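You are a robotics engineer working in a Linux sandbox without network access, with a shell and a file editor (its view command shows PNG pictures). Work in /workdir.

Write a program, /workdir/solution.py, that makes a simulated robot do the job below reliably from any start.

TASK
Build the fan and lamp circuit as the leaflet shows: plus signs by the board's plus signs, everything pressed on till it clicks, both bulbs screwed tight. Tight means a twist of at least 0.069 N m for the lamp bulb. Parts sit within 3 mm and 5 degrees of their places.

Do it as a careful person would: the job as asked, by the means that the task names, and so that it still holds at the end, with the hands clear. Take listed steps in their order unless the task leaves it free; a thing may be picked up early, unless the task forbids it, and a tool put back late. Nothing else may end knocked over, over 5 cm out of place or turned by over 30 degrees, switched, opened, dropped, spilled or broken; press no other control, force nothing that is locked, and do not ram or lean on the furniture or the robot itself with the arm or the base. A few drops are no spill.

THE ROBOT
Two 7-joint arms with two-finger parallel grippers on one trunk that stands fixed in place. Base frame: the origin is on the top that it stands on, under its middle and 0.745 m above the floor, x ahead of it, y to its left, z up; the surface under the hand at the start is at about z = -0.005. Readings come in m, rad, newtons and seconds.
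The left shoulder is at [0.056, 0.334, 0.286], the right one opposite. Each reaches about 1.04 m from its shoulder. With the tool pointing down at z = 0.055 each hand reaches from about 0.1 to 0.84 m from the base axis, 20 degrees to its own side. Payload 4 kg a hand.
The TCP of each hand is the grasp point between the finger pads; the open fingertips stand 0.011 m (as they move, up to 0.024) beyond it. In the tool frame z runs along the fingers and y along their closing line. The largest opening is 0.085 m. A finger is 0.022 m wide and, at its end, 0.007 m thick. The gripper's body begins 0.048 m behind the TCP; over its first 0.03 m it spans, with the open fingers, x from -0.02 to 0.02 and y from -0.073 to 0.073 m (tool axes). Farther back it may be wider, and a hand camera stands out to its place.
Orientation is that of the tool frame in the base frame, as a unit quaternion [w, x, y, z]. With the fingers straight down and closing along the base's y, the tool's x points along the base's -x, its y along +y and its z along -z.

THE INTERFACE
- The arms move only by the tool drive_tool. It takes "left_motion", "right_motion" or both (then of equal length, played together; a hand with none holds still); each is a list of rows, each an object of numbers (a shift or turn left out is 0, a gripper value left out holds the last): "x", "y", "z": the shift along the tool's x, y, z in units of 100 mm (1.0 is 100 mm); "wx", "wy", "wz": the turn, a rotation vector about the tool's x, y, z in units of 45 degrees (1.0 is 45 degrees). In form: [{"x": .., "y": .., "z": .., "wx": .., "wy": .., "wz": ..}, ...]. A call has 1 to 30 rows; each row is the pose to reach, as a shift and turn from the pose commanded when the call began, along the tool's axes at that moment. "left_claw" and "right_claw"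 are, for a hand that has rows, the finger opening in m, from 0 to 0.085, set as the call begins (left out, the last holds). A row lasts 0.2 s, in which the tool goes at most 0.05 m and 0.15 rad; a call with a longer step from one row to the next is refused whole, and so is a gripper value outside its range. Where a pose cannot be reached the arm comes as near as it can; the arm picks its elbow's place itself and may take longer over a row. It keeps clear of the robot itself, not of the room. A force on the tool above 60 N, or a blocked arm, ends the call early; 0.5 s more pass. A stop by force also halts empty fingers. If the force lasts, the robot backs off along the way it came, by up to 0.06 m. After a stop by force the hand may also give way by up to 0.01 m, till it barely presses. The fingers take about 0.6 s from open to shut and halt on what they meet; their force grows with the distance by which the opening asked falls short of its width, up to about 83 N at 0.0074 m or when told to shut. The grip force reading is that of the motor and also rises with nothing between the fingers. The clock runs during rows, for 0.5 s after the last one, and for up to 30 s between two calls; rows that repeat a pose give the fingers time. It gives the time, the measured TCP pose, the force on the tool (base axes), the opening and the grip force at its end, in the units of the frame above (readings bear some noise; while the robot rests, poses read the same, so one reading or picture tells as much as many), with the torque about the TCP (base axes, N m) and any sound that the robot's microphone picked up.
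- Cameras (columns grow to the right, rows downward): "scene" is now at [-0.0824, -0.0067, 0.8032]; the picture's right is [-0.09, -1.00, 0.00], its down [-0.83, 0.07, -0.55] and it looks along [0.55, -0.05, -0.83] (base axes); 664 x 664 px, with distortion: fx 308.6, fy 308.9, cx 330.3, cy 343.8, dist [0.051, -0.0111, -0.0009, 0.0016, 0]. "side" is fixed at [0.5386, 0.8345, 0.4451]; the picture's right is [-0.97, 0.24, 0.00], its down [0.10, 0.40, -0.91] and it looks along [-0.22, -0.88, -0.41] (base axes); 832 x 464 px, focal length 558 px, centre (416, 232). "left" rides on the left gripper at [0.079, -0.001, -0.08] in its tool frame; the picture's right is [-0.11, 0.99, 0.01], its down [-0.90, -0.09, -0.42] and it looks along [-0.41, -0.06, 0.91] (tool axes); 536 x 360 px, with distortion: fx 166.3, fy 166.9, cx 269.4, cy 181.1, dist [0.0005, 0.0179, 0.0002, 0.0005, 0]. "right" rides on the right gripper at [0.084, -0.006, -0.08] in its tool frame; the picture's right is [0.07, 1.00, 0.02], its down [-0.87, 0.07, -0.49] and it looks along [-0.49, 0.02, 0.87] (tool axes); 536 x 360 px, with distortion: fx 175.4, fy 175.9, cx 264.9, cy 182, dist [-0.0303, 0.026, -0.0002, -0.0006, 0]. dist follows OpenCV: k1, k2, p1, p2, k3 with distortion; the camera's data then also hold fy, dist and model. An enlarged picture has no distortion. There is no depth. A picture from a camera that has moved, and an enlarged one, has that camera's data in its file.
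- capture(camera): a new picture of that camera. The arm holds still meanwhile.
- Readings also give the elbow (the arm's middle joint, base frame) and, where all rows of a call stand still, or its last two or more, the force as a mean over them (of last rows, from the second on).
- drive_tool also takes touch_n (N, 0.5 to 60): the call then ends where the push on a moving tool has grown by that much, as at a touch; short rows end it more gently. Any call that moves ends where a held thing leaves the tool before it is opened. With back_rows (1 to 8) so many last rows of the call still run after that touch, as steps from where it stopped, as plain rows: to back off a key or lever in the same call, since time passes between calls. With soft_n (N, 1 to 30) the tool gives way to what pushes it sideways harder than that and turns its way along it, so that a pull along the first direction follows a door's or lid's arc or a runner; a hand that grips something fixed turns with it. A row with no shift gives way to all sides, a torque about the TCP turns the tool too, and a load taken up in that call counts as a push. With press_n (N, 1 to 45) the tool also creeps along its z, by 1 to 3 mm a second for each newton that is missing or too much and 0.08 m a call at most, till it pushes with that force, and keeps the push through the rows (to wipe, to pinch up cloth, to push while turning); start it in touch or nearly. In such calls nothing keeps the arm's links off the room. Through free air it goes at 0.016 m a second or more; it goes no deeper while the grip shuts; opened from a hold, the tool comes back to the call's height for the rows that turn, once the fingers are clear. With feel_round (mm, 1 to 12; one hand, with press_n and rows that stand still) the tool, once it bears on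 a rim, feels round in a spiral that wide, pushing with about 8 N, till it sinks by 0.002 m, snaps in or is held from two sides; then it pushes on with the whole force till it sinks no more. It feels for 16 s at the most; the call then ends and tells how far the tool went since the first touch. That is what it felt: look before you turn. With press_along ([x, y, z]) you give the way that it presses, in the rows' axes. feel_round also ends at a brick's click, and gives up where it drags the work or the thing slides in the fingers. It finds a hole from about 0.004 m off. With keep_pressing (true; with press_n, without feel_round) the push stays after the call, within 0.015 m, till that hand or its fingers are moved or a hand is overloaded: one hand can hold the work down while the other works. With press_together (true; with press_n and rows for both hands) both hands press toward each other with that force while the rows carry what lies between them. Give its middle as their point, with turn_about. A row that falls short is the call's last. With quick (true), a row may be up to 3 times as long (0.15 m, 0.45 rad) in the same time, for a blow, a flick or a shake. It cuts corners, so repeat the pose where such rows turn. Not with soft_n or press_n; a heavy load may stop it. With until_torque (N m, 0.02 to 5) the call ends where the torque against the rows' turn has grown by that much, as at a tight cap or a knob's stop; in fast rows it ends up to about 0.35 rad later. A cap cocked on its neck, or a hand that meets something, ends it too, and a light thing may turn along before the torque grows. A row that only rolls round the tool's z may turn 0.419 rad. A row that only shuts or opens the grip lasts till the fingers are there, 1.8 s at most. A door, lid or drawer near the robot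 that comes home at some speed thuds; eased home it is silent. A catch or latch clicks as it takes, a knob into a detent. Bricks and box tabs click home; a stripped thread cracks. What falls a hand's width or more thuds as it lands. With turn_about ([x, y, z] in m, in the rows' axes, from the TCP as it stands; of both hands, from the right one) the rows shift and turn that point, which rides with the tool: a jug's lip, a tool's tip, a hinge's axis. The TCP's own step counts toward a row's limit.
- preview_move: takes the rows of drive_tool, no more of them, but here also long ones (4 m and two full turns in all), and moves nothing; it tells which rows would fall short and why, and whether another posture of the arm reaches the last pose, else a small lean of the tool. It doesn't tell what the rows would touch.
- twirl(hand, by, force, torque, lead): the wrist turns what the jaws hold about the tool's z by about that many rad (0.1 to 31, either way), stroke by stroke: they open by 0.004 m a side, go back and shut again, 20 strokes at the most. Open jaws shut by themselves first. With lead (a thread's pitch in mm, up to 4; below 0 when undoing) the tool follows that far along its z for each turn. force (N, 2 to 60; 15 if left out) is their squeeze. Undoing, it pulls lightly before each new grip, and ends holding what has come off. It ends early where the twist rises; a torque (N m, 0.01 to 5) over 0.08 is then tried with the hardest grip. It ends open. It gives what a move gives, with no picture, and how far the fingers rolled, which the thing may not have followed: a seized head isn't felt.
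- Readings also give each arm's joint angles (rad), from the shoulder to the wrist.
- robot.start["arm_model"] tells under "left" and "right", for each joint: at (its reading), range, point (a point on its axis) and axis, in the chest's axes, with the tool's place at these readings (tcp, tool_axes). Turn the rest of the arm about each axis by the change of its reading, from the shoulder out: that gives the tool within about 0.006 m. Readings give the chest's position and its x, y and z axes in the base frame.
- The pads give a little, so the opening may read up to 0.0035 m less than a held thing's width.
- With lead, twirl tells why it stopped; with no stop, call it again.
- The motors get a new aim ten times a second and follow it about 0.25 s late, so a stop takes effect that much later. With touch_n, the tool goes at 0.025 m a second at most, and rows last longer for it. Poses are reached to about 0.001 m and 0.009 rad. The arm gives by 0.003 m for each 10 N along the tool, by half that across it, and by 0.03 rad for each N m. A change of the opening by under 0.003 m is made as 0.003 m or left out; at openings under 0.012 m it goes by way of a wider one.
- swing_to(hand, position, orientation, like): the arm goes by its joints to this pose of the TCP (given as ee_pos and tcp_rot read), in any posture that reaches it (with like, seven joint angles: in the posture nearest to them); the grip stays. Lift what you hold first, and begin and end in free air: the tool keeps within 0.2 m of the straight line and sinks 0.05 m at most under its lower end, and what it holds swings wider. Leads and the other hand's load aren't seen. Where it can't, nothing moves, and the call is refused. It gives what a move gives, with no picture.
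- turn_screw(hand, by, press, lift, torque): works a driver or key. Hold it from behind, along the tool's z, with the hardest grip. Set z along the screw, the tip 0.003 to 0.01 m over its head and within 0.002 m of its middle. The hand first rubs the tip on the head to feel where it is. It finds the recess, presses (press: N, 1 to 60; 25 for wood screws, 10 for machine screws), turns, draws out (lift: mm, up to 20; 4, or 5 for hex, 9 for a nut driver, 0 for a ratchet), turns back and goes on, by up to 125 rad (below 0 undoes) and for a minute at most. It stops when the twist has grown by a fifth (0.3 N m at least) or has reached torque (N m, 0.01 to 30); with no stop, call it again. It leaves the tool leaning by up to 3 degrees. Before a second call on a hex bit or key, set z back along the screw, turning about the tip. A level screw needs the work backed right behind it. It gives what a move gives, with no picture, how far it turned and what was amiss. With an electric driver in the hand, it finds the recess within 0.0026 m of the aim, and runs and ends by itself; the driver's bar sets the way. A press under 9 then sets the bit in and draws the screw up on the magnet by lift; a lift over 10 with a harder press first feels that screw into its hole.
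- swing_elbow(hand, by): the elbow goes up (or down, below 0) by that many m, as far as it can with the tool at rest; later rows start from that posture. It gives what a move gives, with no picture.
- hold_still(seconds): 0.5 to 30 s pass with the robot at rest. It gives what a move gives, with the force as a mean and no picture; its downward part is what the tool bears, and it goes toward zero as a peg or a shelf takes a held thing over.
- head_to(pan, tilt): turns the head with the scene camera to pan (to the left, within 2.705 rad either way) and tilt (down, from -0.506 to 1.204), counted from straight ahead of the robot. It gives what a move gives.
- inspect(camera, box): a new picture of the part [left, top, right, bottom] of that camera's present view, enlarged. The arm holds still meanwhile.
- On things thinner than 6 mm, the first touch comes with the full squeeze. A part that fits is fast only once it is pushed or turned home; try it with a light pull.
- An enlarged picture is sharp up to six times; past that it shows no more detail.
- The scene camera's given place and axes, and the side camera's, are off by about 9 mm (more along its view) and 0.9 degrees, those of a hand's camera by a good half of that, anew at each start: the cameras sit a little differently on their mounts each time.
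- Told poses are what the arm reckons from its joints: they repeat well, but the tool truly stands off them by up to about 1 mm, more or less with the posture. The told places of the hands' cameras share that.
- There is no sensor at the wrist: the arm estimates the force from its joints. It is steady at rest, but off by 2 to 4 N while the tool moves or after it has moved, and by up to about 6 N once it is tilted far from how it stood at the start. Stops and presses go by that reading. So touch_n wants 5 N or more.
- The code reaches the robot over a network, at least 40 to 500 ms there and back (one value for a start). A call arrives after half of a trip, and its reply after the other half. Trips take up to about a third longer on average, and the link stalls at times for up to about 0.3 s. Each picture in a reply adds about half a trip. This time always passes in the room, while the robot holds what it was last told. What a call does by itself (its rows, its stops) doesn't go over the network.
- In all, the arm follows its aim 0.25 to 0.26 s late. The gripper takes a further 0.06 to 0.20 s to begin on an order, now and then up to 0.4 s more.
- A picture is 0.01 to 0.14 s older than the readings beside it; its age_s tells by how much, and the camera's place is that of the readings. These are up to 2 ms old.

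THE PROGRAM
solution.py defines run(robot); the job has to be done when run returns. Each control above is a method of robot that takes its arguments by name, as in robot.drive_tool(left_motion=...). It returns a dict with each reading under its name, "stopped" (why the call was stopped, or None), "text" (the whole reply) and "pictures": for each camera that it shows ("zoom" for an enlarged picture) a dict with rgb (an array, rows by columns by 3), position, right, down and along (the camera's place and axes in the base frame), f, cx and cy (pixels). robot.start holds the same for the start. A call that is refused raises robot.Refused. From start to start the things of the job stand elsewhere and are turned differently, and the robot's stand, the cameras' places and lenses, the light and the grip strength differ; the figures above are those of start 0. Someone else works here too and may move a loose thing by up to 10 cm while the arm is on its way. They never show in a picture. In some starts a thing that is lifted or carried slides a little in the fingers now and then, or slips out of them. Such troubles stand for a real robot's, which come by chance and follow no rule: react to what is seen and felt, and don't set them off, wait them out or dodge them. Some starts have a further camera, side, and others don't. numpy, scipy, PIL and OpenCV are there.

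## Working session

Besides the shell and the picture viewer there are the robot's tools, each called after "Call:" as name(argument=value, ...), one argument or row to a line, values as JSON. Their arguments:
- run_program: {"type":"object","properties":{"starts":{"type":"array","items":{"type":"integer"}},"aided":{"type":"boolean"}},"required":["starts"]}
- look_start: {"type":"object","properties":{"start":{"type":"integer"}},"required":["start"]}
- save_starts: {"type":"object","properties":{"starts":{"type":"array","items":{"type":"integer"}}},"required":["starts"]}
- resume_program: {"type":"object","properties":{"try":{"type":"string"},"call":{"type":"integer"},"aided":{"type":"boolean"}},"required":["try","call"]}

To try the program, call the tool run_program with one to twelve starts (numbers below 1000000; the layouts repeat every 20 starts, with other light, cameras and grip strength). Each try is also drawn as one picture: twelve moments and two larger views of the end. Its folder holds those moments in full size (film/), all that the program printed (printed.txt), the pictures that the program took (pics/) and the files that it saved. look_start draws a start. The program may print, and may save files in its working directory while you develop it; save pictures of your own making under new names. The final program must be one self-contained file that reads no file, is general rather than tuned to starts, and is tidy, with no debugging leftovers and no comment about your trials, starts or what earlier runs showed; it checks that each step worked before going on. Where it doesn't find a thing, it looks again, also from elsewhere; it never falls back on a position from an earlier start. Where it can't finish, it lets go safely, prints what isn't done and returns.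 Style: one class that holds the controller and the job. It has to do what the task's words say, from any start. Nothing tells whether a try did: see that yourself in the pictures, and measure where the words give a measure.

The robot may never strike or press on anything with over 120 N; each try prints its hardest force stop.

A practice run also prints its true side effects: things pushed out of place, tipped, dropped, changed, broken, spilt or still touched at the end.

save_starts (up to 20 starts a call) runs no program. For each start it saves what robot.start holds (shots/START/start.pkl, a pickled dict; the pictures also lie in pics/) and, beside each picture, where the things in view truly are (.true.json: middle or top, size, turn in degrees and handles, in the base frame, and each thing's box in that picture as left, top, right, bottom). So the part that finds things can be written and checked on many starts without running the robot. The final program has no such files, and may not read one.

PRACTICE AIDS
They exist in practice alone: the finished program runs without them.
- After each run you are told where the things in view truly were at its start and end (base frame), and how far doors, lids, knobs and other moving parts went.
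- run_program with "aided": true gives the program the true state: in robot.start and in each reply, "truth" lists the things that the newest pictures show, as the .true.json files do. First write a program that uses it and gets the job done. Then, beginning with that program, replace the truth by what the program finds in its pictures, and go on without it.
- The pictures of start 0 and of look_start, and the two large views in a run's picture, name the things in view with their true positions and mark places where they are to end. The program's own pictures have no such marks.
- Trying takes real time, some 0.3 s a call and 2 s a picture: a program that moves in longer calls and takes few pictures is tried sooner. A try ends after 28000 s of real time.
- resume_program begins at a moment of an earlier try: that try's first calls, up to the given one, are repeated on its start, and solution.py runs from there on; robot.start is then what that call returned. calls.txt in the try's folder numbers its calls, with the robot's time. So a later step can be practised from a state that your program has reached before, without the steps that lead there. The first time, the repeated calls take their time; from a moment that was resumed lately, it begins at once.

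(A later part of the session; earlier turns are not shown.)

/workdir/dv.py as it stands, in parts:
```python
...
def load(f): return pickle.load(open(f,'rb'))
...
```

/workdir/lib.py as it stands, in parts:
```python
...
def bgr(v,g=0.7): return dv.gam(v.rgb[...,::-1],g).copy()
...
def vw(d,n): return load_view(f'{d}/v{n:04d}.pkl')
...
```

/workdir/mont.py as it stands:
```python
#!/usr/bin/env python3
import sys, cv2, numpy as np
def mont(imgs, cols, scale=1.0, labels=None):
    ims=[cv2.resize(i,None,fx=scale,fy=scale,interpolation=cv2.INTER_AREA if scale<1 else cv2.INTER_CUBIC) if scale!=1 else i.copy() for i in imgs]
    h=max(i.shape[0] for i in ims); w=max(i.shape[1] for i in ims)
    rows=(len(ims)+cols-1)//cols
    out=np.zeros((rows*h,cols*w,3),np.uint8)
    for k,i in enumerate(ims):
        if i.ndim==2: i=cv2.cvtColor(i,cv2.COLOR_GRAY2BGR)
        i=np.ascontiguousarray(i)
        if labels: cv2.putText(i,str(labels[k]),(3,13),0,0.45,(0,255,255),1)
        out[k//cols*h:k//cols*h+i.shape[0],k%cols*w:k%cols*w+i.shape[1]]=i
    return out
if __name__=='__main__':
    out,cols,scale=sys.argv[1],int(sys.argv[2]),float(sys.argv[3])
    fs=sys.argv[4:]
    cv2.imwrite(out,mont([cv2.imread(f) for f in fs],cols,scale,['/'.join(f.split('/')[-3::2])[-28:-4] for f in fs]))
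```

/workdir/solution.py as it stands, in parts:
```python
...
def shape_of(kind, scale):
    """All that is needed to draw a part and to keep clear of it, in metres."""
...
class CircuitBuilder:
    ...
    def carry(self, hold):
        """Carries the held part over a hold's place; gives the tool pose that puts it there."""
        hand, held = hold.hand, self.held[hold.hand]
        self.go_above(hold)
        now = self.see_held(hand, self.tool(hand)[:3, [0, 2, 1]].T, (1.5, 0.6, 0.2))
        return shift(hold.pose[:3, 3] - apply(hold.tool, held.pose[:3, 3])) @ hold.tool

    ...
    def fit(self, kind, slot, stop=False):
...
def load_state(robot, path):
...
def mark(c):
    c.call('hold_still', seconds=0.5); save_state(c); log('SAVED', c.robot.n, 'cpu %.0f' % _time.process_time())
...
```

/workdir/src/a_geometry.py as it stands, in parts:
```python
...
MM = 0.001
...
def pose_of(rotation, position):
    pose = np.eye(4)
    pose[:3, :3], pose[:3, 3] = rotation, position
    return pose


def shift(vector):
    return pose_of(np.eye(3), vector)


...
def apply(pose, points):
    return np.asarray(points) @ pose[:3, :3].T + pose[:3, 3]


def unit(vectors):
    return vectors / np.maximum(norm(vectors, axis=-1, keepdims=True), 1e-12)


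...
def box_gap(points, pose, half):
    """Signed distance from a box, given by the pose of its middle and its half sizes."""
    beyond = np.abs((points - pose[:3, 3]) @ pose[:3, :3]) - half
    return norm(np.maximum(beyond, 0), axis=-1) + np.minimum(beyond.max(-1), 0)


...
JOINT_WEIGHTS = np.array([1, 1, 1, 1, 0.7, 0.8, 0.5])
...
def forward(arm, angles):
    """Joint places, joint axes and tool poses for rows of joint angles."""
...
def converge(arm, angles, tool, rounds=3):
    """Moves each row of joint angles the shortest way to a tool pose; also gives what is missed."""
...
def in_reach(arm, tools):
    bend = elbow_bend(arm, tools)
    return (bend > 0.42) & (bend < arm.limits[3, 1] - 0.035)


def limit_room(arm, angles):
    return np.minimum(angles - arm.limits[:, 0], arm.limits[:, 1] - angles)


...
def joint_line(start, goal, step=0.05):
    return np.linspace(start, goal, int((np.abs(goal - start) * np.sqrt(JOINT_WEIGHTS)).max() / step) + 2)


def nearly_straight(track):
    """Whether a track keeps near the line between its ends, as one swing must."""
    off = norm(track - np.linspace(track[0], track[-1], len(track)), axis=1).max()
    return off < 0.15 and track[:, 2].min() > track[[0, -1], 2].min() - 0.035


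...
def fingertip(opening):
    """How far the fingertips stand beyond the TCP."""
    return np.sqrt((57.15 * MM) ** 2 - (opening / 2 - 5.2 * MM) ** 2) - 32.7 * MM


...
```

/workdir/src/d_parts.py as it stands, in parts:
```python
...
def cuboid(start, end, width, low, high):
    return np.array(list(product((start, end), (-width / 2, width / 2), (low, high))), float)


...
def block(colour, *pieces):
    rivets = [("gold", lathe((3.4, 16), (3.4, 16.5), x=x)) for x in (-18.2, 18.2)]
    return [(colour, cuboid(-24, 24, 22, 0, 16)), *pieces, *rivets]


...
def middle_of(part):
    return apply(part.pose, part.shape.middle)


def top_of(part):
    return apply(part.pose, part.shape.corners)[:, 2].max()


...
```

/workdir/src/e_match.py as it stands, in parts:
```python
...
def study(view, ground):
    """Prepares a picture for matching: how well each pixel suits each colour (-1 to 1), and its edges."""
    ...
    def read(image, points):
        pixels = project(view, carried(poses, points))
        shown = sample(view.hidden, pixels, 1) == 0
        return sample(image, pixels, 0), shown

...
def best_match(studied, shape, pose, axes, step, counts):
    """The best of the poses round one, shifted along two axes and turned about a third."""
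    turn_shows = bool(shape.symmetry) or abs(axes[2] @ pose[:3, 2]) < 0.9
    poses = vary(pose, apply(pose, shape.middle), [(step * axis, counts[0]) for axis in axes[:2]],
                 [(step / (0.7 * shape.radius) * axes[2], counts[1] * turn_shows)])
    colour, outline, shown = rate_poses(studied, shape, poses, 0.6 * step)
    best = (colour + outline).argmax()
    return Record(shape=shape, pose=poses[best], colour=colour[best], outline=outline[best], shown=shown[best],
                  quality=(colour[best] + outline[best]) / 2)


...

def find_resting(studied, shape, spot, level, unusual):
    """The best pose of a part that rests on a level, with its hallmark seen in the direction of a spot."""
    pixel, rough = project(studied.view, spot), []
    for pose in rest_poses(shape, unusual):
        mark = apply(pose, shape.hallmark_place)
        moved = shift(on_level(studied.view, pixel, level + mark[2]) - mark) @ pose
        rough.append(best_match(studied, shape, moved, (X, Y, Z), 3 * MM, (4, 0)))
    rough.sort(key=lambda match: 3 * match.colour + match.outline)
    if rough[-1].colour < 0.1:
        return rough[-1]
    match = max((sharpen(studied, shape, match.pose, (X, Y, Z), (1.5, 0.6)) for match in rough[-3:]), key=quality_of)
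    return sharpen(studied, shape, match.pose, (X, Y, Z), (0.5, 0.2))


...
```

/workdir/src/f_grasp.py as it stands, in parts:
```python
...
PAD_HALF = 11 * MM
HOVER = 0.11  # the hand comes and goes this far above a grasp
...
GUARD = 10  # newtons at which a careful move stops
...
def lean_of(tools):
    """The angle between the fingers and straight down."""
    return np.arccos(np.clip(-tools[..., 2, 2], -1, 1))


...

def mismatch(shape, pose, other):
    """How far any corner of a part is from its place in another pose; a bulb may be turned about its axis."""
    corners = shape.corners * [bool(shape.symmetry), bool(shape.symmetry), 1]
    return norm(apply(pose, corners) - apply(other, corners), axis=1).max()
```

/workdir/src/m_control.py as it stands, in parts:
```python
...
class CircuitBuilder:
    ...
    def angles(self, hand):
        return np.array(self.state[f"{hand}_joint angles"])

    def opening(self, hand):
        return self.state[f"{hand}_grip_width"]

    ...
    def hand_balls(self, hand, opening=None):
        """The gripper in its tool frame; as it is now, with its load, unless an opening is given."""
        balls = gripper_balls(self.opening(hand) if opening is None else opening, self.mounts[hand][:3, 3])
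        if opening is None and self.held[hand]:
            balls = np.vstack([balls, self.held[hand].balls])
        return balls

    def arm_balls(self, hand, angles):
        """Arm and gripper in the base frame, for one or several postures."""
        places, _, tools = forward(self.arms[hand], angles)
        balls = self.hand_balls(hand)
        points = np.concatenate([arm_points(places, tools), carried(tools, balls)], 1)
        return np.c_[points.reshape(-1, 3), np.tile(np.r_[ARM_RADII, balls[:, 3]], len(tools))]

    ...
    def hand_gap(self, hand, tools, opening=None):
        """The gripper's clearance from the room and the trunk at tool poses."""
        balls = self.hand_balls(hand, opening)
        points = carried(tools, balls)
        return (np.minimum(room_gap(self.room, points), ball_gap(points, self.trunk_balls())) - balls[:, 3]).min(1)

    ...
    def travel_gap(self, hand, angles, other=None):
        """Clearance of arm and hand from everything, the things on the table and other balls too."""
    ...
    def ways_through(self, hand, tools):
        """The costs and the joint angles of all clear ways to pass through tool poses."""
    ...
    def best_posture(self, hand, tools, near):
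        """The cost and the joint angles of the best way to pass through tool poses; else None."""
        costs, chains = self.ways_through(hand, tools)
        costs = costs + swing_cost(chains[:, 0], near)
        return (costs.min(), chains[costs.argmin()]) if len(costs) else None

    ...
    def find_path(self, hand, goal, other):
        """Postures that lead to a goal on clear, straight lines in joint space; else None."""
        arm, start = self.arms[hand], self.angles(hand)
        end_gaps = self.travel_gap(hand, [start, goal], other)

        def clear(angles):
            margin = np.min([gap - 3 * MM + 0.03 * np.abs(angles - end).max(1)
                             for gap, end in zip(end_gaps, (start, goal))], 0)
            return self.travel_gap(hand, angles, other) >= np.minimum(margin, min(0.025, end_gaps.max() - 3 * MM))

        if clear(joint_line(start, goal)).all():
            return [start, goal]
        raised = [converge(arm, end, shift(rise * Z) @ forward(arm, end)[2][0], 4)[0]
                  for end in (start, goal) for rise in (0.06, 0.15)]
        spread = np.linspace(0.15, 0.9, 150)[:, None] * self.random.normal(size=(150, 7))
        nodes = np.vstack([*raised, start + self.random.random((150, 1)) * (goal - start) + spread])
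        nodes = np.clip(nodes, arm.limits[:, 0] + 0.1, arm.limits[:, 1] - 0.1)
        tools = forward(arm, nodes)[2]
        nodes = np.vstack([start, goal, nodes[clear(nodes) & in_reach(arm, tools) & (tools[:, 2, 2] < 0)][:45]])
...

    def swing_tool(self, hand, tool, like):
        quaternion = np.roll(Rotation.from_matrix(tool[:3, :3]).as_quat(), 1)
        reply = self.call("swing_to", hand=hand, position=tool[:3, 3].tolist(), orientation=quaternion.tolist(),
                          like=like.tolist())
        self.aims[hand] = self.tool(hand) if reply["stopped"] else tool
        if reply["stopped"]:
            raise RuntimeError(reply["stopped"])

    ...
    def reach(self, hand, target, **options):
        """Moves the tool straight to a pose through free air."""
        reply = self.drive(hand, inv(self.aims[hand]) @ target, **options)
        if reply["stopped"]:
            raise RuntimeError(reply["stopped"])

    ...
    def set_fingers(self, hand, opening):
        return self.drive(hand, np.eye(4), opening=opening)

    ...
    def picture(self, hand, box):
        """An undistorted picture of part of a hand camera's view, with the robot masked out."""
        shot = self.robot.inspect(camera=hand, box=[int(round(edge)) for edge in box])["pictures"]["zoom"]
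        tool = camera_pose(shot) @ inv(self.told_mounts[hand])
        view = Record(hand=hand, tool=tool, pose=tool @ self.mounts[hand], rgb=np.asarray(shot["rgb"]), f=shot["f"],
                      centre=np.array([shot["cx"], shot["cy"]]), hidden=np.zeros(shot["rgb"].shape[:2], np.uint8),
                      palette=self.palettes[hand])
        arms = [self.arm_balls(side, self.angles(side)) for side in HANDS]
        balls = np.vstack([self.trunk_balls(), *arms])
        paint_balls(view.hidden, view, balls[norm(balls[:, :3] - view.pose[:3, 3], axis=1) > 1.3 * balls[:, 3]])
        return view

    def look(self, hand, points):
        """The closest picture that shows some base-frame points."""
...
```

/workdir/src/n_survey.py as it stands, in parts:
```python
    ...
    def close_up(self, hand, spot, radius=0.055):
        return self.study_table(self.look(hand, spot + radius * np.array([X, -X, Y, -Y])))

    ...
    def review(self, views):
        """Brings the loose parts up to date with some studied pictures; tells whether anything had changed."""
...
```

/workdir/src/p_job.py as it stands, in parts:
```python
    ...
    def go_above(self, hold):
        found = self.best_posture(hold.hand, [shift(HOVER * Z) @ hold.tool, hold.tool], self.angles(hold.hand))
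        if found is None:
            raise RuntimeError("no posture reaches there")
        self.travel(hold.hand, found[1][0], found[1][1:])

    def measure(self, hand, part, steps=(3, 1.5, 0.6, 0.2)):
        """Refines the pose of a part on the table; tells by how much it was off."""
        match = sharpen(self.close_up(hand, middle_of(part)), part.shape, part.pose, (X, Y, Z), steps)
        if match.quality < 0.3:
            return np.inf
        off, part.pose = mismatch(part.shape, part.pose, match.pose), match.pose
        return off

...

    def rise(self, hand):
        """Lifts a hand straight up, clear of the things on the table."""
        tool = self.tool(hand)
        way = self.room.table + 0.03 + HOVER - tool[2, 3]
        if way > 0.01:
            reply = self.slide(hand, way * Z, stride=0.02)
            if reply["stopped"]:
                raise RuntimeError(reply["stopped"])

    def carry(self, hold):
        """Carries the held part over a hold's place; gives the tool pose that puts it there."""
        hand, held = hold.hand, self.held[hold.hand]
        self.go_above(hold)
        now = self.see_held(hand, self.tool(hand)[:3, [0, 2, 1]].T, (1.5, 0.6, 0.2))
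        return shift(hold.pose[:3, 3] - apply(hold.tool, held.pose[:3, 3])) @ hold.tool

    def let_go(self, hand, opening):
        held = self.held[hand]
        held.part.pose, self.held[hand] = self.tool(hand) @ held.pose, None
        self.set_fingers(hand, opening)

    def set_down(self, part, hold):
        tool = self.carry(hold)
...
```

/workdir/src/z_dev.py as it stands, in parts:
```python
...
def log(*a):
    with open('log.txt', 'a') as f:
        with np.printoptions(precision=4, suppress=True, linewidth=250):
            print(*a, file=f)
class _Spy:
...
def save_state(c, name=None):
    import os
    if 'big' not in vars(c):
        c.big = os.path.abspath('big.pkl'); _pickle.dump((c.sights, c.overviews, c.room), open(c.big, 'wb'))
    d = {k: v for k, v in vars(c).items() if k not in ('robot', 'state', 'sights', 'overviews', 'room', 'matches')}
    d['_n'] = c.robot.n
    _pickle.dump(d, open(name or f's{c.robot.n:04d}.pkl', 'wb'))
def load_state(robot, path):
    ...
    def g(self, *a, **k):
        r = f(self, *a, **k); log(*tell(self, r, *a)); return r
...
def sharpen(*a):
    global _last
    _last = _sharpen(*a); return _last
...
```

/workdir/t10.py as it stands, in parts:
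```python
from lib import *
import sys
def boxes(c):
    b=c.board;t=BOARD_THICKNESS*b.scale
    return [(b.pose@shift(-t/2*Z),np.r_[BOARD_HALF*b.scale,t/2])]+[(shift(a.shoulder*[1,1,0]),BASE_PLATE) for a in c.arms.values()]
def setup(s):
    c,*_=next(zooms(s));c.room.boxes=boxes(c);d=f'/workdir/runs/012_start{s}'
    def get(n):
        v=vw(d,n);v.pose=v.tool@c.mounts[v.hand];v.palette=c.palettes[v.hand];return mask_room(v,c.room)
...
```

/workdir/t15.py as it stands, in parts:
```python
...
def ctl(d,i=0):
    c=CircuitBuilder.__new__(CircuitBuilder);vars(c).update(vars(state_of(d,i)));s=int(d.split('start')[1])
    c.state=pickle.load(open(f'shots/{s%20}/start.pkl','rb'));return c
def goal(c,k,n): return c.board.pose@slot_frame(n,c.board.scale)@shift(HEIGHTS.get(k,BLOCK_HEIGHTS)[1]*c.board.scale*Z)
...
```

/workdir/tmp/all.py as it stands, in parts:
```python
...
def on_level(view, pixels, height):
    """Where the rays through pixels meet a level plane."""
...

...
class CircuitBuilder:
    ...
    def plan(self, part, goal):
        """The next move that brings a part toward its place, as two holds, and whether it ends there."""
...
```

```bash
cd /workdir && cut -c1-230 $(ls -d runs/* | tail -1)/log.txt | grep -v picture | head -70
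```

```text
PLAN red lamp left lean 0 play 16 at [0.535 0.287] -> left lean 0 play 16 at [0.358 0.013] w 20.7 True
  #141 t=214.9 swing L dq=0.012 p=[0.5348,0.2873,0.1323] F=[-0.4,1.7,-0.8] w=0.0853 g=0.0
 review False
 measure off 0.4 col 0.91 out 0.60 shown 1.00
  #144 t=216.6 drive L claw=0.0367 d=[0.4,-0.2,81.6] n=3 p=[0.5357,0.2877,0.0512] F=[0.9,1.9,-1.4] w=0.0369 g=0.2
 measure off 0.6 col 0.92 out 0.47 shown 1.00
  #146 t=218.5 drive L touch_n=10 d=[-0.1,-0.6,28.4] n=1 p=[0.5344,0.2882,0.0228] F=[0.5,1.3,-1.3] w=0.0369 g=0.0
  #147 t=219.7 drive L claw=0.0 d=[0.0,0.0,0.0] n=1 p=[0.5343,0.2881,0.0226] F=[0.8,1.2,-1.3] w=0.0208 g=63.5
 held [ 1.  -0.1 -0.2] [0.2 0.1 0.2] col 0.91 out 0.35 shown 0.93
 held [-0.5 -0.1  2.1] [0.2 0.1 0.2] col 0.92 out 0.46 shown 0.94
  #150 t=221.8 drive L d=[-0.1,0.4,-112.5] n=6 p=[0.5344,0.2879,0.1355] F=[0.9,2.7,-1.7] w=0.0208 g=64.3
  #151 t=224.4 swing L dq=0.03 p=[0.3573,0.0129,0.1462] F=[0.3,1.0,-1.3] w=0.0208 g=63.3
 held [ 2.  -0.1 -1.7] [ 0.2 -9.1  0.2] col 0.00 out 0.00 shown 0.00
  #153 t=225.9 drive L d=[-1.0,0.1,81.7] n=3 p=[0.3564,0.0133,0.0646] F=[0.1,2.0,-1.2] w=0.0208 g=63.7
  #154 t=226.8 drive L d=[0.0,-0.0,17.5] n=2 p=[0.3565,0.0132,0.0466] F=[0.7,0.7,-1.2] w=0.0208 g=63.8
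  #155 t=230.6 drive L press_n=38 feel_round=4 d=[0.0,0.0,0.0] n=5 p=[0.3577,0.0132,0.036] F=[1.7,1.1,-0.2] w=0.0208 g=63.8 STOP stopped in row 5 (left hand): it sank and bears again, or is held from two sides | the left tool went
SEAT [ 0.8985  0.2388 -0.0314] [-0.1146 -0.0007  0.0541]
  #156 t=231.6 drive L claw=0.0367 d=[0.0,0.0,0.0] n=1 p=[0.3576,0.0133,0.0359] F=[1.5,1.0,-1.0] w=0.0364 g=0.0
  #157 t=233.1 drive L d=[-0.0,0.2,-99.2] n=5 p=[0.3574,0.0134,0.1347] F=[-0.8,1.6,-2.8] w=0.0364 g=0.1
  #158 t=234.2 hold_ R seconds=0.5 p=[0.4571,-0.2811,0.2777] F=[-1.1,-0.4,0.6] w=0.0853 g=0.0
SAVED 158 cpu 1
PLAN green lamp left lean -15 play 16 at [ 0.114 -0.22 ] -> left lean -15 play 16 at [ 0.358 -0.038] w 45.1 True
  #159 t=237.0 swing R dq=0.02 p=[0.2526,-0.3822,0.4199] F=[1.3,-1.2,0.9] w=0.0853 g=0.1
  #160 t=242.0 swing L dq=0.022 p=[0.1162,-0.2146,0.1326] F=[1.5,2.1,0.1] w=0.0364 g=0.1
 review False
 measure off 0.7 col 0.63 out 0.52 shown 1.00
  #163 t=243.5 drive L claw=0.0611 d=[22.2,0.4,80.4] n=3 p=[0.1172,-0.214,0.0486] F=[1.6,0.1,-0.3] w=0.0616 g=0.0
 measure off 0.6 col 0.70 out 0.42 shown 1.00
  #165 t=245.3 drive L touch_n=10 d=[6.7,-0.3,25.7] n=1 p=[0.1174,-0.2139,0.0223] F=[0.4,0.7,0.2] w=0.0616 g=0.1
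  #166 t=247.0 drive L claw=0.0 d=[0.0,0.0,0.0] n=1 p=[0.1173,-0.2138,0.0228] F=[0.2,0.2,-0.7] w=0.0452 g=63.3
 held [-0.   0.3  0.4] [-0.2 -0.2 -0.1] col 0.47 out 0.36 shown 0.96
 held [-1.4  0.3  2.9] [-0.2  2.7 -0.1] col 0.47 out 0.49 shown 0.97
  #169 t=249.3 drive L d=[-28.8,-0.3,-108.5] n=6 p=[0.1175,-0.2135,0.1352] F=[0.7,0.8,-1.9] w=0.0452 g=63.7
  #170 t=251.6 swing L dq=0.018 p=[0.3581,-0.0319,0.1457] F=[1.8,0.6,-1.9] w=0.0452 g=63.4
 held [0.1 0.3 5.2] [ -0.2 -14.7  -0.1] col 0.00 out 0.09 shown 0.00
  #172 t=252.9 drive L d=[21.1,-0.3,78.4] n=3 p=[0.3575,-0.0311,0.0643] F=[1.1,1.9,-0.9] w=0.0452 g=63.3
  #173 t=253.9 drive L d=[4.5,0.0,16.9] n=2 p=[0.3581,-0.0323,0.0471] F=[1.6,1.9,-0.7] w=0.0452 g=63.5
  #174 t=258.1 drive L press_n=38 feel_round=4 d=[0.0,0.0,0.0] n=5 p=[0.3585,-0.0311,0.0361] F=[1.3,0.6,0.4] w=0.0452 g=63.8 STOP stopped in row 5 (left hand): it sank and bears again, or is held from two sides | the left tool wen
SEAT [ 0.4129  0.7908 -0.1148] [ 0.0458  0.0849 -0.1053]
  #175 t=259.2 drive L claw=0.0611 d=[0.0,0.0,0.0] n=1 p=[0.3584,-0.0311,0.036] F=[0.7,0.9,0.1] w=0.0612 g=0.0
  #176 t=260.8 drive L d=[-25.6,-0.1,-95.7] n=5 p=[0.3582,-0.0311,0.1353] F=[1.3,0.7,-1.3] w=0.0612 g=0.1
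  #177 t=261.9 hold_ R seconds=0.5 p=[0.2529,-0.382,0.4199] F=[1.2,-1.8,0.5] w=0.0853 g=0.1
SAVED 177 cpu 2
PLAN motor right lean 0 play 7 at [0.205 0.134] -> right lean 0 play 16 at [0.293 0.196] w 45.1 False
  #178 t=267.6 swing L dq=0.086 p=[0.2326,0.4299,0.42] F=[2.2,0.7,-0.3] w=0.0612 g=0.1
  #179 t=272.2 swing R dq=0.02 p=[0.2133,0.1433,0.1286] F=[0.4,-1.0,0.6] w=0.0853 g=0.1
 review False
 measure off 1.9 col 0.86 out 0.49 shown 1.00
  #182 t=273.7 drive R claw=0.0521 d=[-1.7,-0.4,82.8] n=3 p=[0.2121,0.1429,0.0461] F=[1.5,-1.9,1.0] w=0.0524 g=0.0
 measure off 0.4 col 0.81 out 0.37 shown 1.00
  #184 t=275.6 drive R touch_n=10 d=[0.1,-0.4,27.2] n=1 p=[0.2119,0.1427,0.0191] F=[0.4,-1.9,0.9] w=0.052 g=0.0
  #185 t=277.2 drive R claw=0.0 d=[0.0,0.0,0.0] n=1 p=[0.2123,0.1426,0.0196] F=[0.4,-1.6,0.6] w=0.0452 g=63.3
 held [0.6 0.3 0.6] [ 0.   0.3 -0.4] col 0.69 out 0.39 shown 0.94
 held [-1.   0.3  2.2] [ 0.   1.5 -0.4] col 0.72 out 0.47 shown 0.95
  #188 t=279.3 drive R d=[-0.5,0.0,-115.5] n=6 p=[0.2121,0.1426,0.1351] F=[-0.4,-0.7,0.0] w=0.0452 g=63.1
  #189 t=281.1 swing R dq=0.009 p=[0.3048,0.2031,0.1291] F=[0.8,-2.0,0.1] w=0.0452 g=62.6
 held [-3.9  0.3 -5.2] [ 0.  -9.1 -0.4] col 0.00 out -0.00 shown 0.00
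  #191 t=282.6 drive R d=[-0.6,-0.3,97.4] n=4 p=[0.3036,0.2031,0.0315] F=[-0.4,-0.6,1.2] w=0.0452 g=62.5
  #192 t=283.7 drive R touch_n=10 d=[0.0,0.0,12.5] n=1 p=[0.3045,0.2035,0.0196] F=[-0.3,-1.1,1.9] w=0.0452 g=63.1
  #193 t=284.9 drive R claw=0.0611 d=[0.0,0.0,0.0] n=1 p=[0.3041,0.2031,0.0195] F=[0.1,-1.3,1.3] w=0.0608 g=0.0
  #194 t=286.6 drive R d=[-0.4,-0.1,-115.6] n=6 p=[0.3039,0.2027,0.1344] F=[0.7,-2.2,-1.1] w=0.0608 g=0.1
PLAN motor left lean -35 play 16 at [0.293 0.196] -> left lean 55 play 16 at [0.4  0.28] w 45.1 False
  #195 t=290.2 swing R dq=0.064 p=[0.2715,-0.1182,0.37] F=[-0.2,-1.1,0.9] w=0.0612 g=0.0
  #196 t=296.3 swing L dq=0.032 p=[0.314,0.2077,0.1314] F=[1.8,1.1,-0.4] w=0.0612 g=0.1
 review False
 measure off 0.7 col 0.76 out 0.38 shown 1.00
  #199 t=297.8 drive L claw=0.0611 d=[48.8,-0.3,68.6] n=3 p=[0.3136,0.2087,0.0464] F=[3.1,0.8,-0.5] w=0.0612 g=0.0
 measure off inf col -1.00 out 0.03 shown 1.00
  #201 t=299.6 drive L d=[-51.3,-0.1,-72.4] n=5 p=[0.3141,0.2088,0.1367] F=[1.4,1.2,0.0] w=0.0612 g=0.0
PLAN motor left lean -40 play 16 at [0.294 0.197] -> left lean 50 play 16 at [0.44 0.32] w 45.1 False
```

```bash
cd /workdir && cat > lg <<'E'
#!/bin/bash
# brief log: lg run [from-pattern]
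d=$(ls -d /workdir/runs/$1* | tail -1)
grep -v " picture " $d/log.txt | awk '!/^  #/ || /STOP|heard|REFUSED/' | sed -E 's/stopped in row [0-9]+ \((left|right) hand\): //; s/it sank and bears again, or is held from two sides/sank/; s/the (left|right) tool went/went/; s/d=\[0.0,0.0,0.0\] //' | cut -c1-${2:-260}
E
chmod +x lg; ./lg 014 | tail -n +34; grep -A6 "^  #155" runs/014_start120/log.txt | head -1 | cut -c200-; grep -B8 Traceback runs/014_start120/log.txt | cut -c1-400
```

```text
PLAN motor left lean -40 play 16 at [0.347 0.241] -> left lean 50 play 16 at [0.44 0.32] w 45.1 False
 review False
 measure off 0.9 col 0.75 out 0.37 shown 1.00
 measure off 1.3 col 0.57 out 0.38 shown 1.00
 held [ 1.  -0.6 -1.2] [ 0.6 -0.   0.9] col 0.46 out 0.36 shown 0.93
 held [-2.1 -0.6  2.6] [0.6 0.2 0.9] col 0.49 out 0.46 shown 0.94
 held [-4.3 -0.6 -6.8] [ 0.5 -9.3  0.9] col 0.00 out -0.00 shown 0.00
  #220 t=325.9 drive L touch_n=10 d=[-9.6,0.0,8.0] n=1 p=[0.441,0.3053,0.0214] F=[1.9,3.1,-0.8] w=0.0452 g=63.2 STOP touch
PLAN motor left lean 0 play 16 at [0.44 0.32] -> left lean 0 play 16 at [ 0.332 -0.092] w 20.7 True
 review False
 measure off 1.7 col 0.76 out 0.52 shown 1.00
 measure off 0.2 col 0.65 out 0.47 shown 1.00
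 held [-0.1 -0.   0.5] [ 0.2 -0.2 -1.6] col 0.56 out 0.36 shown 0.91
 held [-1.2 -0.   2.9] [ 0.2  2.8 -1.6] col 0.56 out 0.45 shown 0.92
 held [-5.9 -0.  -4.2] [ 0.4 -9.5 -1.6] col 0.00 out -0.00 shown 0.00
  #241 t=355.4 drive L press_n=38 feel_round=4 n=5 p=[0.3326,-0.0926,0.0403] F=[1.4,2.7,0.2] w=0.0208 g=64.0 STOP sank | went since the first touch: [-0.0002, 0.0001, -0.0062] / heard: snap
SEAT [ 0.5861 -0.1324  3.5699] [ 0.0015 -0.2292  0.1687]
SAVED 244 cpu 10
PLAN red bulb right lean -38 play 16 at [ 0.596 -0.279] -> right lean 60 play 16 at [ 0.54 -0.38] w 20.7 False
 review False
 measure off 0.8 col 0.86 out 0.46 shown 1.00
 measure off 6.5 col 0.62 out 0.29 shown 0.73
PLAN red bulb right lean -38 play 16 at [ 0.593 -0.285] -> right lean 60 play 16 at [ 0.54 -0.38] w 20.7 False
 review False
 measure off 6.0 col 0.83 out 0.43 shown 1.00
PLAN red bulb right lean -38 play 16 at [ 0.597 -0.28 ] -> right lean 60 play 16 at [ 0.54 -0.38] w 20.7 False
 review False
 measure off 0.6 col 0.86 out 0.47 shown 1.00
 measure off 1.7 col 0.62 out 0.48 shown 0.66
 held [-1.1  0.5  0. ] [-1.7 -0.2 -2.3] col 0.48 out 0.25 shown 0.99
 held [0.4 0.5 6.5] [-2.1 17.6 -2. ] col 0.45 out 0.29 shown 0.99
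Traceback (most recent call last):
  File "solution.py", line 1818, in run
    c.job=c.fit('red bulb','left lamp',True);mark(c)
          ~~~~~^^^^^^^^^^^^^^^^^^^^^^^^^^^^^
  File "solution.py", line 1715, in fit
    self.set_down(part, end)
    ~~~~~~~~~~~~~^^^^^^^^^^^
  File "solution.py", line 1678, in set_down
    tool = self.carry(hold)
  File "solution.py", line 1668, in carry
    self.go_above(hold)
    ~~~~~~~~~~~~~^^^^^^
  File "solution.py", line 1611, in go_above
    self.travel(hold.hand, found[1][0], found[1][1:])
    ~~~~~~~~~~~^^^^^^^^^^^^^^^^^^^^^^^^^^^^^^^^^^^^^^
  File "solution.py", line 1213, in travel
    raise RuntimeError("there is no clear path")
RuntimeError: there is no clear path

 two sides | the left tool went since the first touch: [0.0002, 0.0003, -0.0071] / heard: snap
 measure off 1.7 col 0.62 out 0.48 shown 0.66
  #260 t=375.1 drive R touch_n=10 d=[19.9,0.1,22.8] n=2 p=[0.5812,-0.3021,0.021] F=[1.1,-3.2,1.2] w=0.0369 g=0.0
  #261 t=376.2 drive R claw=0.0 d=[0.0,0.0,0.0] n=1 p=[0.5811,-0.3021,0.0209] F=[1.1,-3.2,1.3] w=0.0196 g=64.0
  #262 picture right f=970.9
 held [-1.1  0.5  0. ] [-1.7 -0.2 -2.3] col 0.48 out 0.25 shown 0.99
  #263 picture right f=970.9
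 held [0.4 0.5 6.5] [-2.1 17.6 -2. ] col 0.45 out 0.29 shown 0.99
  #264 t=378.5 drive R d=[-70.0,0.1,-90.2] n=6 p=[0.5805,-0.3018,0.1353] F=[2.1,-2.6,0.1] w=0.0196 g=63.5
Traceback (most recent call last):
```

```bash
cd /workdir && cat > pv.py <<'E'
from lib import *
import sys
# pv.py run scale cols n1 n2 ...
d=sorted(glob.glob(f'runs/{sys.argv[1]}*'))[-1];ims=[]
for n in sys.argv[4:]:
    v=vw(d,int(n));im=bgr(v);cv2.drawContours(im,cv2.findContours(v.hidden,cv2.RETR_LIST,cv2.CHAIN_APPROX_NONE)[0],-1,(0,255,0),1);ims.append(im)
cv2.imwrite('tmp/a.png',mont(ims,int(sys.argv[3]),float(sys.argv[2]),sys.argv[4:]))
E
grep -E "^  #2[2-5]. picture" runs/014_start120/log.txt | awk '{printf $1" "}'; python pv.py 014 0.6 4 214 218 234 238 250 259 262 167
```

```text
#225 #226 #227 #228 #230 #233 #234 #238 #247 #248 #250 #253 #254 #256 #257 #259 Traceback (most recent call last):
  File "/workdir/pv.py", line 6, in <module>
    v=vw(d,int(n));im=bgr(v);cv2.drawContours(im,cv2.findContours(v.hidden,cv2.RETR_LIST,cv2.CHAIN_APPROX_NONE)[0],-1,(0,255,0),1);ims.append(im)
  File "/workdir/lib.py", line 24, in vw
    def vw(d,n): return load_view(f'{d}/v{n:04d}.pkl')
                        ~~~~~~~~~^^^^^^^^^^^^^^^^^^^^^
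  File "/workdir/lib.py", line 19, in load_view
    d=pickle.load(open(f,'rb'));d['rgb']=cv2.imdecode(d['rgb'],-1);d['hidden']=cv2.imdecode(d['hidden'],-1);return Record(**d)
                  ~~~~^^^^^^^^
FileNotFoundError: [Errno 2] No such file or directory: 'runs/014_start120/v0214.pkl'
```

View /workdir/tmp/a.png

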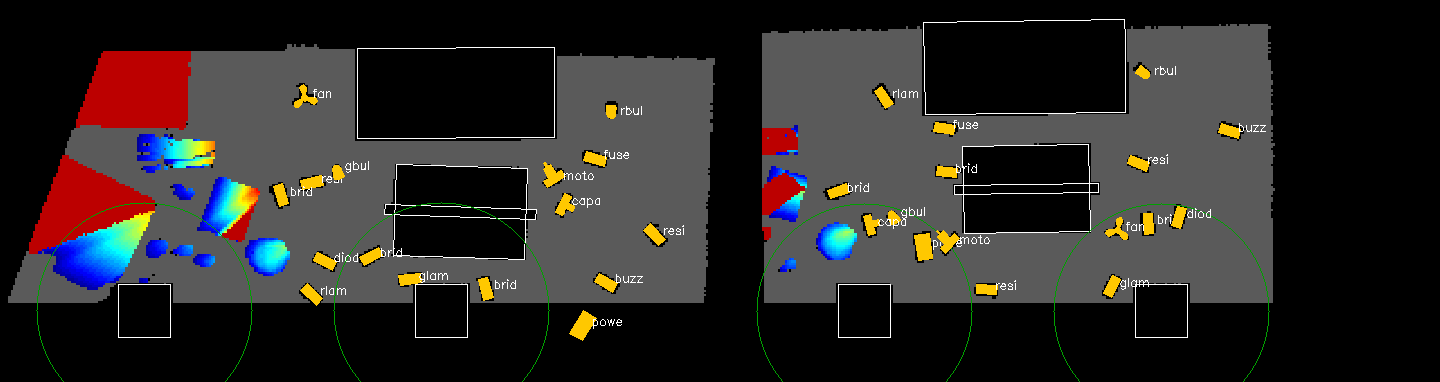

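```bash
cd /workdir && sed -i 's/    v=vw(d,int(n));/    v=vw(d,max(k for k in [int(f[-8:-4]) for f in glob.glob(d+"\/v*.pkl")] if k<=int(n)));/' pv.py; rm tmp/a.png; python pv.py 014 0.6 4 214 218 234 238 250 259 262 167
```

```text
(no output)
```

View /workdir/tmp/a.png

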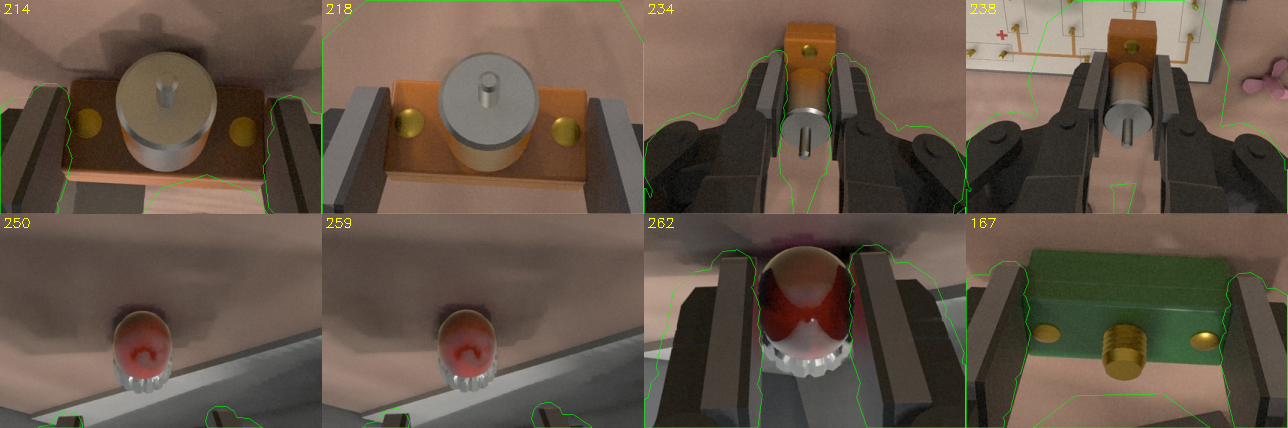

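```bash
cd /workdir && python - <<'E'
p='/workdir/src/p_job.py';s=open(p).read()
a=s.index("    def measure");b=s.index("    def rise")
s=s[:a]+'''    def measure(self, hand, part):
        """Refines the pose of a part on the table, unless it is seen too flatly; tells how far it seemed off."""
        studied = self.close_up(hand, middle_of(part))
        match = sharpen(studied, part.shape, part.pose, (X, Y, Z), (2, 1.2, 0.6, 0.2))
        if match.quality < 0.25:
            return np.inf
        off = mismatch(studied.view, part.shape, part.pose, match.pose)
        if unit(studied.view.pose[:3, 3] - middle_of(part))[2] > 0.65:
            part.pose = match.pose
        return off

    def see_held(self, hand):
        """Matches the held part in a new picture; its pose is given in the tool frame."""
        held, tool = self.held[hand], self.tool(hand)
        shape, pose = held.part.shape, tool @ (held.seen or held).pose
        view = self.look(hand, apply(pose, shape.middle + 1.3 * (shape.corners - shape.middle)))
        over_board = box_gap(on_level(view, view.centre, self.board.pose[2, 3]), *self.room.boxes[0]) < MM
        studied = study(view, view.palette.face if over_board else view.palette.wood)
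        across = unit(np.cross(tool[:3, 1], apply(pose, shape.middle) - view.pose[:3, 3]))
        axes = (across, 2.5 * np.cross(across, tool[:3, 1]), tool[:3, 1] * bool(shape.symmetry))
        match = max((sharpen(studied, shape, shift(slid * across) @ pose, axes, (0.8, 0.5, 0.3, 0.15))
                     for slid in (0, 3.5 * MM, -3.5 * MM)[:3 if held.seen else 1]), key=quality_of)
        match.pose = inv(tool) @ match.pose
        return match

    def pick_up(self, part, hold):
        """Takes a part up; tells whether it still lay as planned."""
        hand, grasp = hold.hand, hold.grasp
        self.go_above(hold)
        if self.review([self.close_up(hand, middle_of(part), 0.12)]) or self.measure(hand, part) > 4 * MM:
            return False
        tips = apply(hold.tool, fingertip(hold.opening) * Z)[2] - PAD_HALF * np.sin(lean_of(hold.tool))
        rise = shift((top_of(part) + 0.01 - tips) * Z)
        self.reach(hand, rise @ part.pose @ grasp.pose, opening=hold.opening)
        if self.measure(hand, part) > 3 * MM:
            self.rise(hand)
            return False
        self.reach(hand, part.pose @ grasp.pose, touch_n=GUARD)
        self.set_fingers(hand, 0)
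        if abs(self.opening(hand) - grasp.width) > 3 * MM:
            self.set_fingers(hand, hold.opening)
            raise RuntimeError("the fingers missed it")
        landed = apply(inv(self.tool(hand)), middle_of(part)) - apply(inv(grasp.pose), part.shape.middle)
        self.held[hand] = held = Record(part=part, hold=hold, pose=shift(landed * [1, 0, 1]) @ inv(grasp.pose), seen=None)
        held.seen = self.see_held(hand)
        self.rise(hand)
        return True

'''+s[b:]
s=s.replace('''        now = self.see_held(hand, self.tool(hand)[:3, [0, 2, 1]].T, (1.5, 0.6, 0.2))
''','''        now = self.see_held(hand)
''')
open(p,'w').write(s)
p='/workdir/src/f_grasp.py';s=open(p).read()
s=s[:s.index("\n\ndef mismatch")]
open(p,'w').write(s)
p='/workdir/src/e_match.py';s=open(p).read()
s=s.replace('''def find_resting''','''def mismatch(view, shape, pose, other):
    """How far a part's corners in two poses seem apart at most, as a length across the line of sight."""
    depth = norm(pose[:3, 3] - view.pose[:3, 3])
    ways = [unit(apply(either, shape.corners) - view.pose[:3, 3]) for either in (pose, other)]
    return norm(ways[0] - ways[1], axis=1).max() * depth


def find_resting''')
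s=s.replace("turn_shows = bool(shape.symmetry) or abs(axes[2] @ pose[:3, 2]) < 0.9","turn_shows = norm(axes[2] if shape.symmetry else np.cross(axes[2], pose[:3, 2])) > 0.4")
open(p,'w').write(s)
p='/workdir/src/m_control.py';s=open(p).read()
s=s.replace('''        if opening is None and self.held[hand]:
            balls = np.vstack([balls, self.held[hand].balls])
''','''        held = self.held[hand]
        if opening is None and held:
            shape = held.part.shape
            balls = np.vstack([balls, np.c_[apply(held.pose, shape.middles), norm(shape.halves, axis=1)]])
''')
s=s.replace('''    def arm_balls(self, hand, angles):''','''    def arm_balls(self, hand, angles, opening=None):''')
s=s.replace('''        balls = self.hand_balls(hand)
        points = np.concatenate([arm_points''','''        balls = self.hand_balls(hand, opening)
        points = np.concatenate([arm_points''')
s=s.replace("self.arm_balls(side, self.angles(side)) for side","self.arm_balls(side, self.angles(side), self.opening(side)) for side")
open(p,'w').write(s)
p='/workdir/src/d_parts.py';s=open(p).read()
s=s.replace("cuboid(-24, 24, 22, 0, 16))","cuboid(-23.8, 23.8, 21.7, 0, 15.8))")
open(p,'w').write(s)
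p='/workdir/src/z_dev.py';s=open(p).read()
s=s.replace("    d['_n'] = c.robot.n\n","    d['_n'] = c.robot.n; d['_state'] = {k: v for k, v in c.state.items() if k != 'pictures'}\n")
open(p,'w').write(s)
p='/workdir/t15.py';s=open(p).read()
s=s.replace("    c.state=pickle.load(open(f'shots/{s%20}/start.pkl','rb'));return c","""    c.state=vars(c).get('_state') or pickle.load(open(f'shots/{s%20}/start.pkl','rb'))
    if 'big' in vars(c): c.sights, c.overviews, c.room = pickle.load(open(c.big, 'rb'))
    return c""")
open(p,'w').write(s)
E
cat > t17.py <<'E'
from t15 import *
c=ctl('runs/014_start120',-1);p=[p for p in c.parts if p.shape.kind=='red bulb'][0]
a,b,_=c.plan(p,goal(c,'red bulb','left lamp'));h=a.hand
for x in a,b:
    co,ch=c.ways_through(h,[shift(HOVER*Z)@x.tool,x.tool]);print(x.tool[:3].ravel().round(2))
    for i in np.argsort(co)[:6]:print(co[i].round(1),ch[i,0].round(2),c.travel_gap(h,ch[i,:1]).round(3))
E
OMP_NUM_THREADS=1 python t17.py
```

```text
[-0.45 -0.82  0.35  0.58 -0.65  0.57  0.5  -0.3  -0.62  0.   -0.79  0.02]
0.3 [ 0.46  1.04  1.34  1.91 -1.61  1.66 -0.8 ] [0.027]
0.3 [ 0.46  1.04  1.34  1.91  1.53 -1.66  2.34] [0.027]
0.3 [ 0.38  0.88  1.1   1.91 -1.51  1.41 -0.8 ] [0.027]
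0.3 [ 0.38  0.88  1.1   1.91  1.63 -1.41  2.34] [0.027]
0.3 [ 0.23  0.74  0.8   1.91 -1.4   1.18 -0.83] [0.027]
0.3 [ 0.23  0.74  0.8   1.9   1.74 -1.18  2.31] [0.027]
[ 0.25 -0.87  0.43  0.53 -0.43 -0.5  -0.75 -0.36  0.87  0.   -0.5   0.02]
0.6 [-1.85 -1.55 -1.55  2.03 -1.06  0.61 -0.57] [0.033]
0.6 [-1.87 -1.37 -1.74  2.03 -0.7   0.41 -0.88] [0.033]
0.6 [ 1.33  1.36  1.4   2.08 -0.7   0.41 -0.89] [0.033]
0.6 [ 1.35  1.55  1.59  2.09 -1.06  0.61 -0.57] [0.033]
0.6 [-1.85 -1.55 -1.55  2.03  2.08 -0.61  2.57] [0.033]
0.6 [ 1.35  1.55  1.59  2.08  2.08 -0.61  2.57] [0.033]
```

```bash
cd /workdir && cat > t17.py <<'E'
from t15 import *
c=ctl('runs/014_start120',-1);p=[p for p in c.parts if p.shape.kind=='red bulb'][0]
a,b,_=c.plan(p,goal(c,'red bulb','left lamp'));h=a.hand
c.held[h]=Record(part=p,pose=inv(a.grasp.pose));c.state[h+'_grip_width']=0.02
co,ch=c.ways_through(h,[shift(HOVER*Z)@a.tool,a.tool])
for i in np.argsort(co)[:14]:
    c.state[h+'_joint angles']=ch[i,0];g=c.best_posture(h,[shift(HOVER*Z)@b.tool,b.tool],ch[i,0])[1][0];t=time.time();P=c.find_path(h,g,None)
    print(ch[i,0].round(2),g.round(2),c.travel_gap(h,[ch[i,0],g]).round(3),c.travel_gap(h,joint_line(ch[i,0],g)).min().round(3),P and len(P),'%.1f'%(time.time()-t))
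E
OMP_NUM_THREADS=1 python t17.py; grep -E "^  #2(4[5-9]|5.|6.) t" runs/014_start120/log.txt | cut -c1-120
```

```text
[ 0.46  1.04  1.34  1.91 -1.61  1.66 -0.8 ] [ 1.33  1.36  1.4   2.08 -0.7   0.41 -0.89] [0.018 0.029] -0.082 3 0.0
[ 0.46  1.04  1.34  1.91  1.53 -1.66  2.34] [ 1.33  1.37  1.4   2.08  2.44 -0.41  2.25] [0.018 0.029] -0.082 3 0.0
[ 0.38  0.88  1.1   1.91 -1.51  1.41 -0.8 ] [ 1.33  1.36  1.4   2.08 -0.7   0.41 -0.89] [0.018 0.029] -0.087 3 0.0
[ 0.38  0.88  1.1   1.91  1.63 -1.41  2.34] [ 1.33  1.37  1.4   2.08  2.44 -0.41  2.25] [0.018 0.029] -0.087 4 0.0
[ 0.23  0.74  0.8   1.91 -1.4   1.18 -0.83] [ 1.33  1.36  1.4   2.08 -0.7   0.41 -0.89] [0.018 0.029] -0.101 4 0.0
[ 0.23  0.74  0.8   1.9   1.74 -1.18  2.31] [ 1.33  1.37  1.4   2.08  2.44 -0.41  2.25] [0.018 0.029] -0.101 3 0.0
[-2.74 -1.05 -1.81  1.86 -1.61  1.68 -0.8 ] [-1.87 -1.37 -1.74  2.03 -0.7   0.41 -0.88] [0.018 0.029] -0.082 3 0.0
[-2.74 -1.05 -1.81  1.86  1.53 -1.68  2.33] [-1.87 -1.37 -1.74  2.03  2.44 -0.41  2.26] [0.018 0.029] -0.082 4 0.0
[-0.01  0.65  0.43  1.9  -1.27  0.95 -0.89] [ 0.79  0.81  0.37  2.07 -1.87 -0.83  0.42] [0.018 0.029] -0.048 3 0.0
[-0.01  0.65  0.43  1.9   1.88 -0.95  2.25] [ 1.33  1.37  1.4   2.08  2.44 -0.41  2.25] [0.018 0.029] -0.124 5 0.0
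[-0.3   0.62  0.    1.88  2.07 -0.73  2.13] [ 1.33  1.37  1.4   2.08  2.44 -0.41  2.25] [0.018 0.029] -0.156 None 0.0
[-0.3   0.62  0.    1.89 -1.08  0.73 -1.01] [ 0.53  0.78  0.    2.06 -1.75 -1.07  0.34] [0.018 0.029] -0.046 4 0.0
[-2.82 -0.89 -2.05  1.86 -1.49  1.44 -0.8 ] [-1.87 -1.37 -1.74  2.03 -0.7   0.41 -0.88] [0.018 0.029] -0.087 3 0.0
[-2.82 -0.89 -2.05  1.86  1.65 -1.44  2.34] [-1.87 -1.37 -1.74  2.03  2.44 -0.41  2.26] [0.018 0.029] -0.087 4 0.0
  #245 t=363.7 swing R dq=0.002 p=[0.5817,-0.3004,0.1909] F=[2.0,-3.2,1.0] w=0.0608 g=0.0
  #246 t=364.9 swing R dq=0.011 p=[0.5813,-0.3012,0.1312] F=[1.1,-1.6,-0.2] w=0.0608 g=0.1
  #249 t=366.6 drive R claw=0.0367 d=[49.1,-0.8,62.9] n=3 p=[0.5825,-0.301,0.0517] F=[1.5,-1.5,1.3] w=0.0369 g=0.0
  #251 t=368.4 drive R d=[-51.2,0.1,-65.8] n=5 p=[0.5816,-0.3009,0.1353] F=[2.1,-2.8,0.9] w=0.0369 g=0.0
  #252 t=369.7 swing R dq=0.026 p=[0.578,-0.3063,0.1312] F=[1.5,-2.3,1.4] w=0.0369 g=0.1
  #255 t=371.4 swing R dq=0.031 p=[0.5811,-0.301,0.1313] F=[1.3,-3.0,0.6] w=0.0369 g=0.1
  #258 t=373.1 drive R claw=0.0367 d=[48.7,-0.1,63.2] n=3 p=[0.5815,-0.3005,0.0514] F=[0.4,-3.1,1.2] w=0.0369 g=0.1
  #260 t=375.1 drive R touch_n=10 d=[19.9,0.1,22.8] n=2 p=[0.5812,-0.3021,0.021] F=[1.1,-3.2,1.2] w=0.0369 g=0.0
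  #261 t=376.2 drive R claw=0.0 d=[0.0,0.0,0.0] n=1 p=[0.5811,-0.3021,0.0209] F=[1.1,-3.2,1.3] w=0.0196 g=64.0
  #264 t=378.5 drive R d=[-70.0,0.1,-90.2] n=6 p=[0.5805,-0.3018,0.1353] F=[2.1,-2.6,0.1] w=0.0196 g=63.5
```

```bash
cd /workdir && python - <<'E'
p='/workdir/src/m_control.py';s=open(p).read()
a=s.index("        if clear(joint_line(start, goal)).all():");b=s.index("    def swing_tool")
s=s[:a]+'''        def joins(one, other):
            return clear(joint_line(one, other)).all()

        if joins(start, goal):
            return [start, goal]
        ends, nodes = forward(arm, [start, goal])[2][:, :3, 3], [start, goal]
        for share, rise in product(np.linspace(0, 1, 5), (0.05, 0.15)):
            angles = start + share * (goal - start)
            tool = pose_of(forward(arm, angles)[2][0, :3, :3], [1 - share, share] @ ends + rise * Z)
            nodes.append(converge(arm, angles, tool, 4)[0][0])
        for spread in (0.6, 0.9, 1.2, 1.2, 1.2):
            scatter = np.linspace(0.1, spread, 150)[:, None] * self.random.normal(size=(150, 7))
            extra = start + np.clip(self.random.uniform(-0.2, 1.2, (150, 1)), 0, 1) * (goal - start) + scatter
            extra = np.clip(extra, arm.limits[:, 0] + 0.1, arm.limits[:, 1] - 0.1)
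            tools = forward(arm, extra)[2]
            nodes += list(extra[clear(extra) & in_reach(arm, tools) & (tools[:, 2, 2] < 0)][:45])
            path = shortest_path(np.array(nodes), lambda one, other: limit_room(arm, other).min() > 0.02 and joins(one, other))
            if path:
                return path
        return None

'''+s[b:]
open(p,'w').write(s)
p='/workdir/src/a_geometry.py';s=open(p).read()
s=s.replace('''def nearly_straight(''','''def shortest_path(nodes, joins):
    """A short way through postures from the first to the second, by steps that pass a test; else None."""
    lengths = norm((nodes[:, None] - nodes) * JOINT_WEIGHTS, axis=2)
    queue, parents = [(0.0, 0.0, 0, 0)], {}
    while queue and 1 not in parents:
        _, length, node, parent = heapq.heappop(queue)
        if node not in parents and (node == 0 or joins(nodes[parent], nodes[node])):
            parents[node] = parent
            for step in {1, *np.argsort(lengths[node])[:25]}:
                so_far = length + 0.3 + lengths[node, step]
                heapq.heappush(queue, (so_far + 1.5 * lengths[step, 1], so_far, step, node))
    path = [1]
    while parents.get(path[0], path[0]) != path[0]:
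        path.insert(0, parents[path[0]])
    return list(nodes[path]) if path[0] == 0 else None


def nearly_straight(''')
open(p,'w').write(s)
E
OMP_NUM_THREADS=1 python t17.py | awk '{printf $(NF-1)"/"$NF" "}'
cat > x6.py <<'E'
def run(robot):
    try:
        c=load_state(robot,'/workdir/runs/014_start120/s0244.pkl')
        for p in c.parts: p.shape=shape_of(p.shape.kind,p.shape.scale)
        c.job=c.fit('red bulb','left lamp',True);c.T=c.carry(c.job[1]);mark(c)
    except Exception: log(_tb.format_exc());print('EXC');mark(c)
E
cat src/*.py x6.py > solution.py
```

```text
4/0.0 4/0.0 4/0.0 4/0.0 4/0.0 4/0.0 5/0.1 4/0.0 3/0.0 4/0.0 6/0.1 4/0.0 5/0.0 4/0.0 
```

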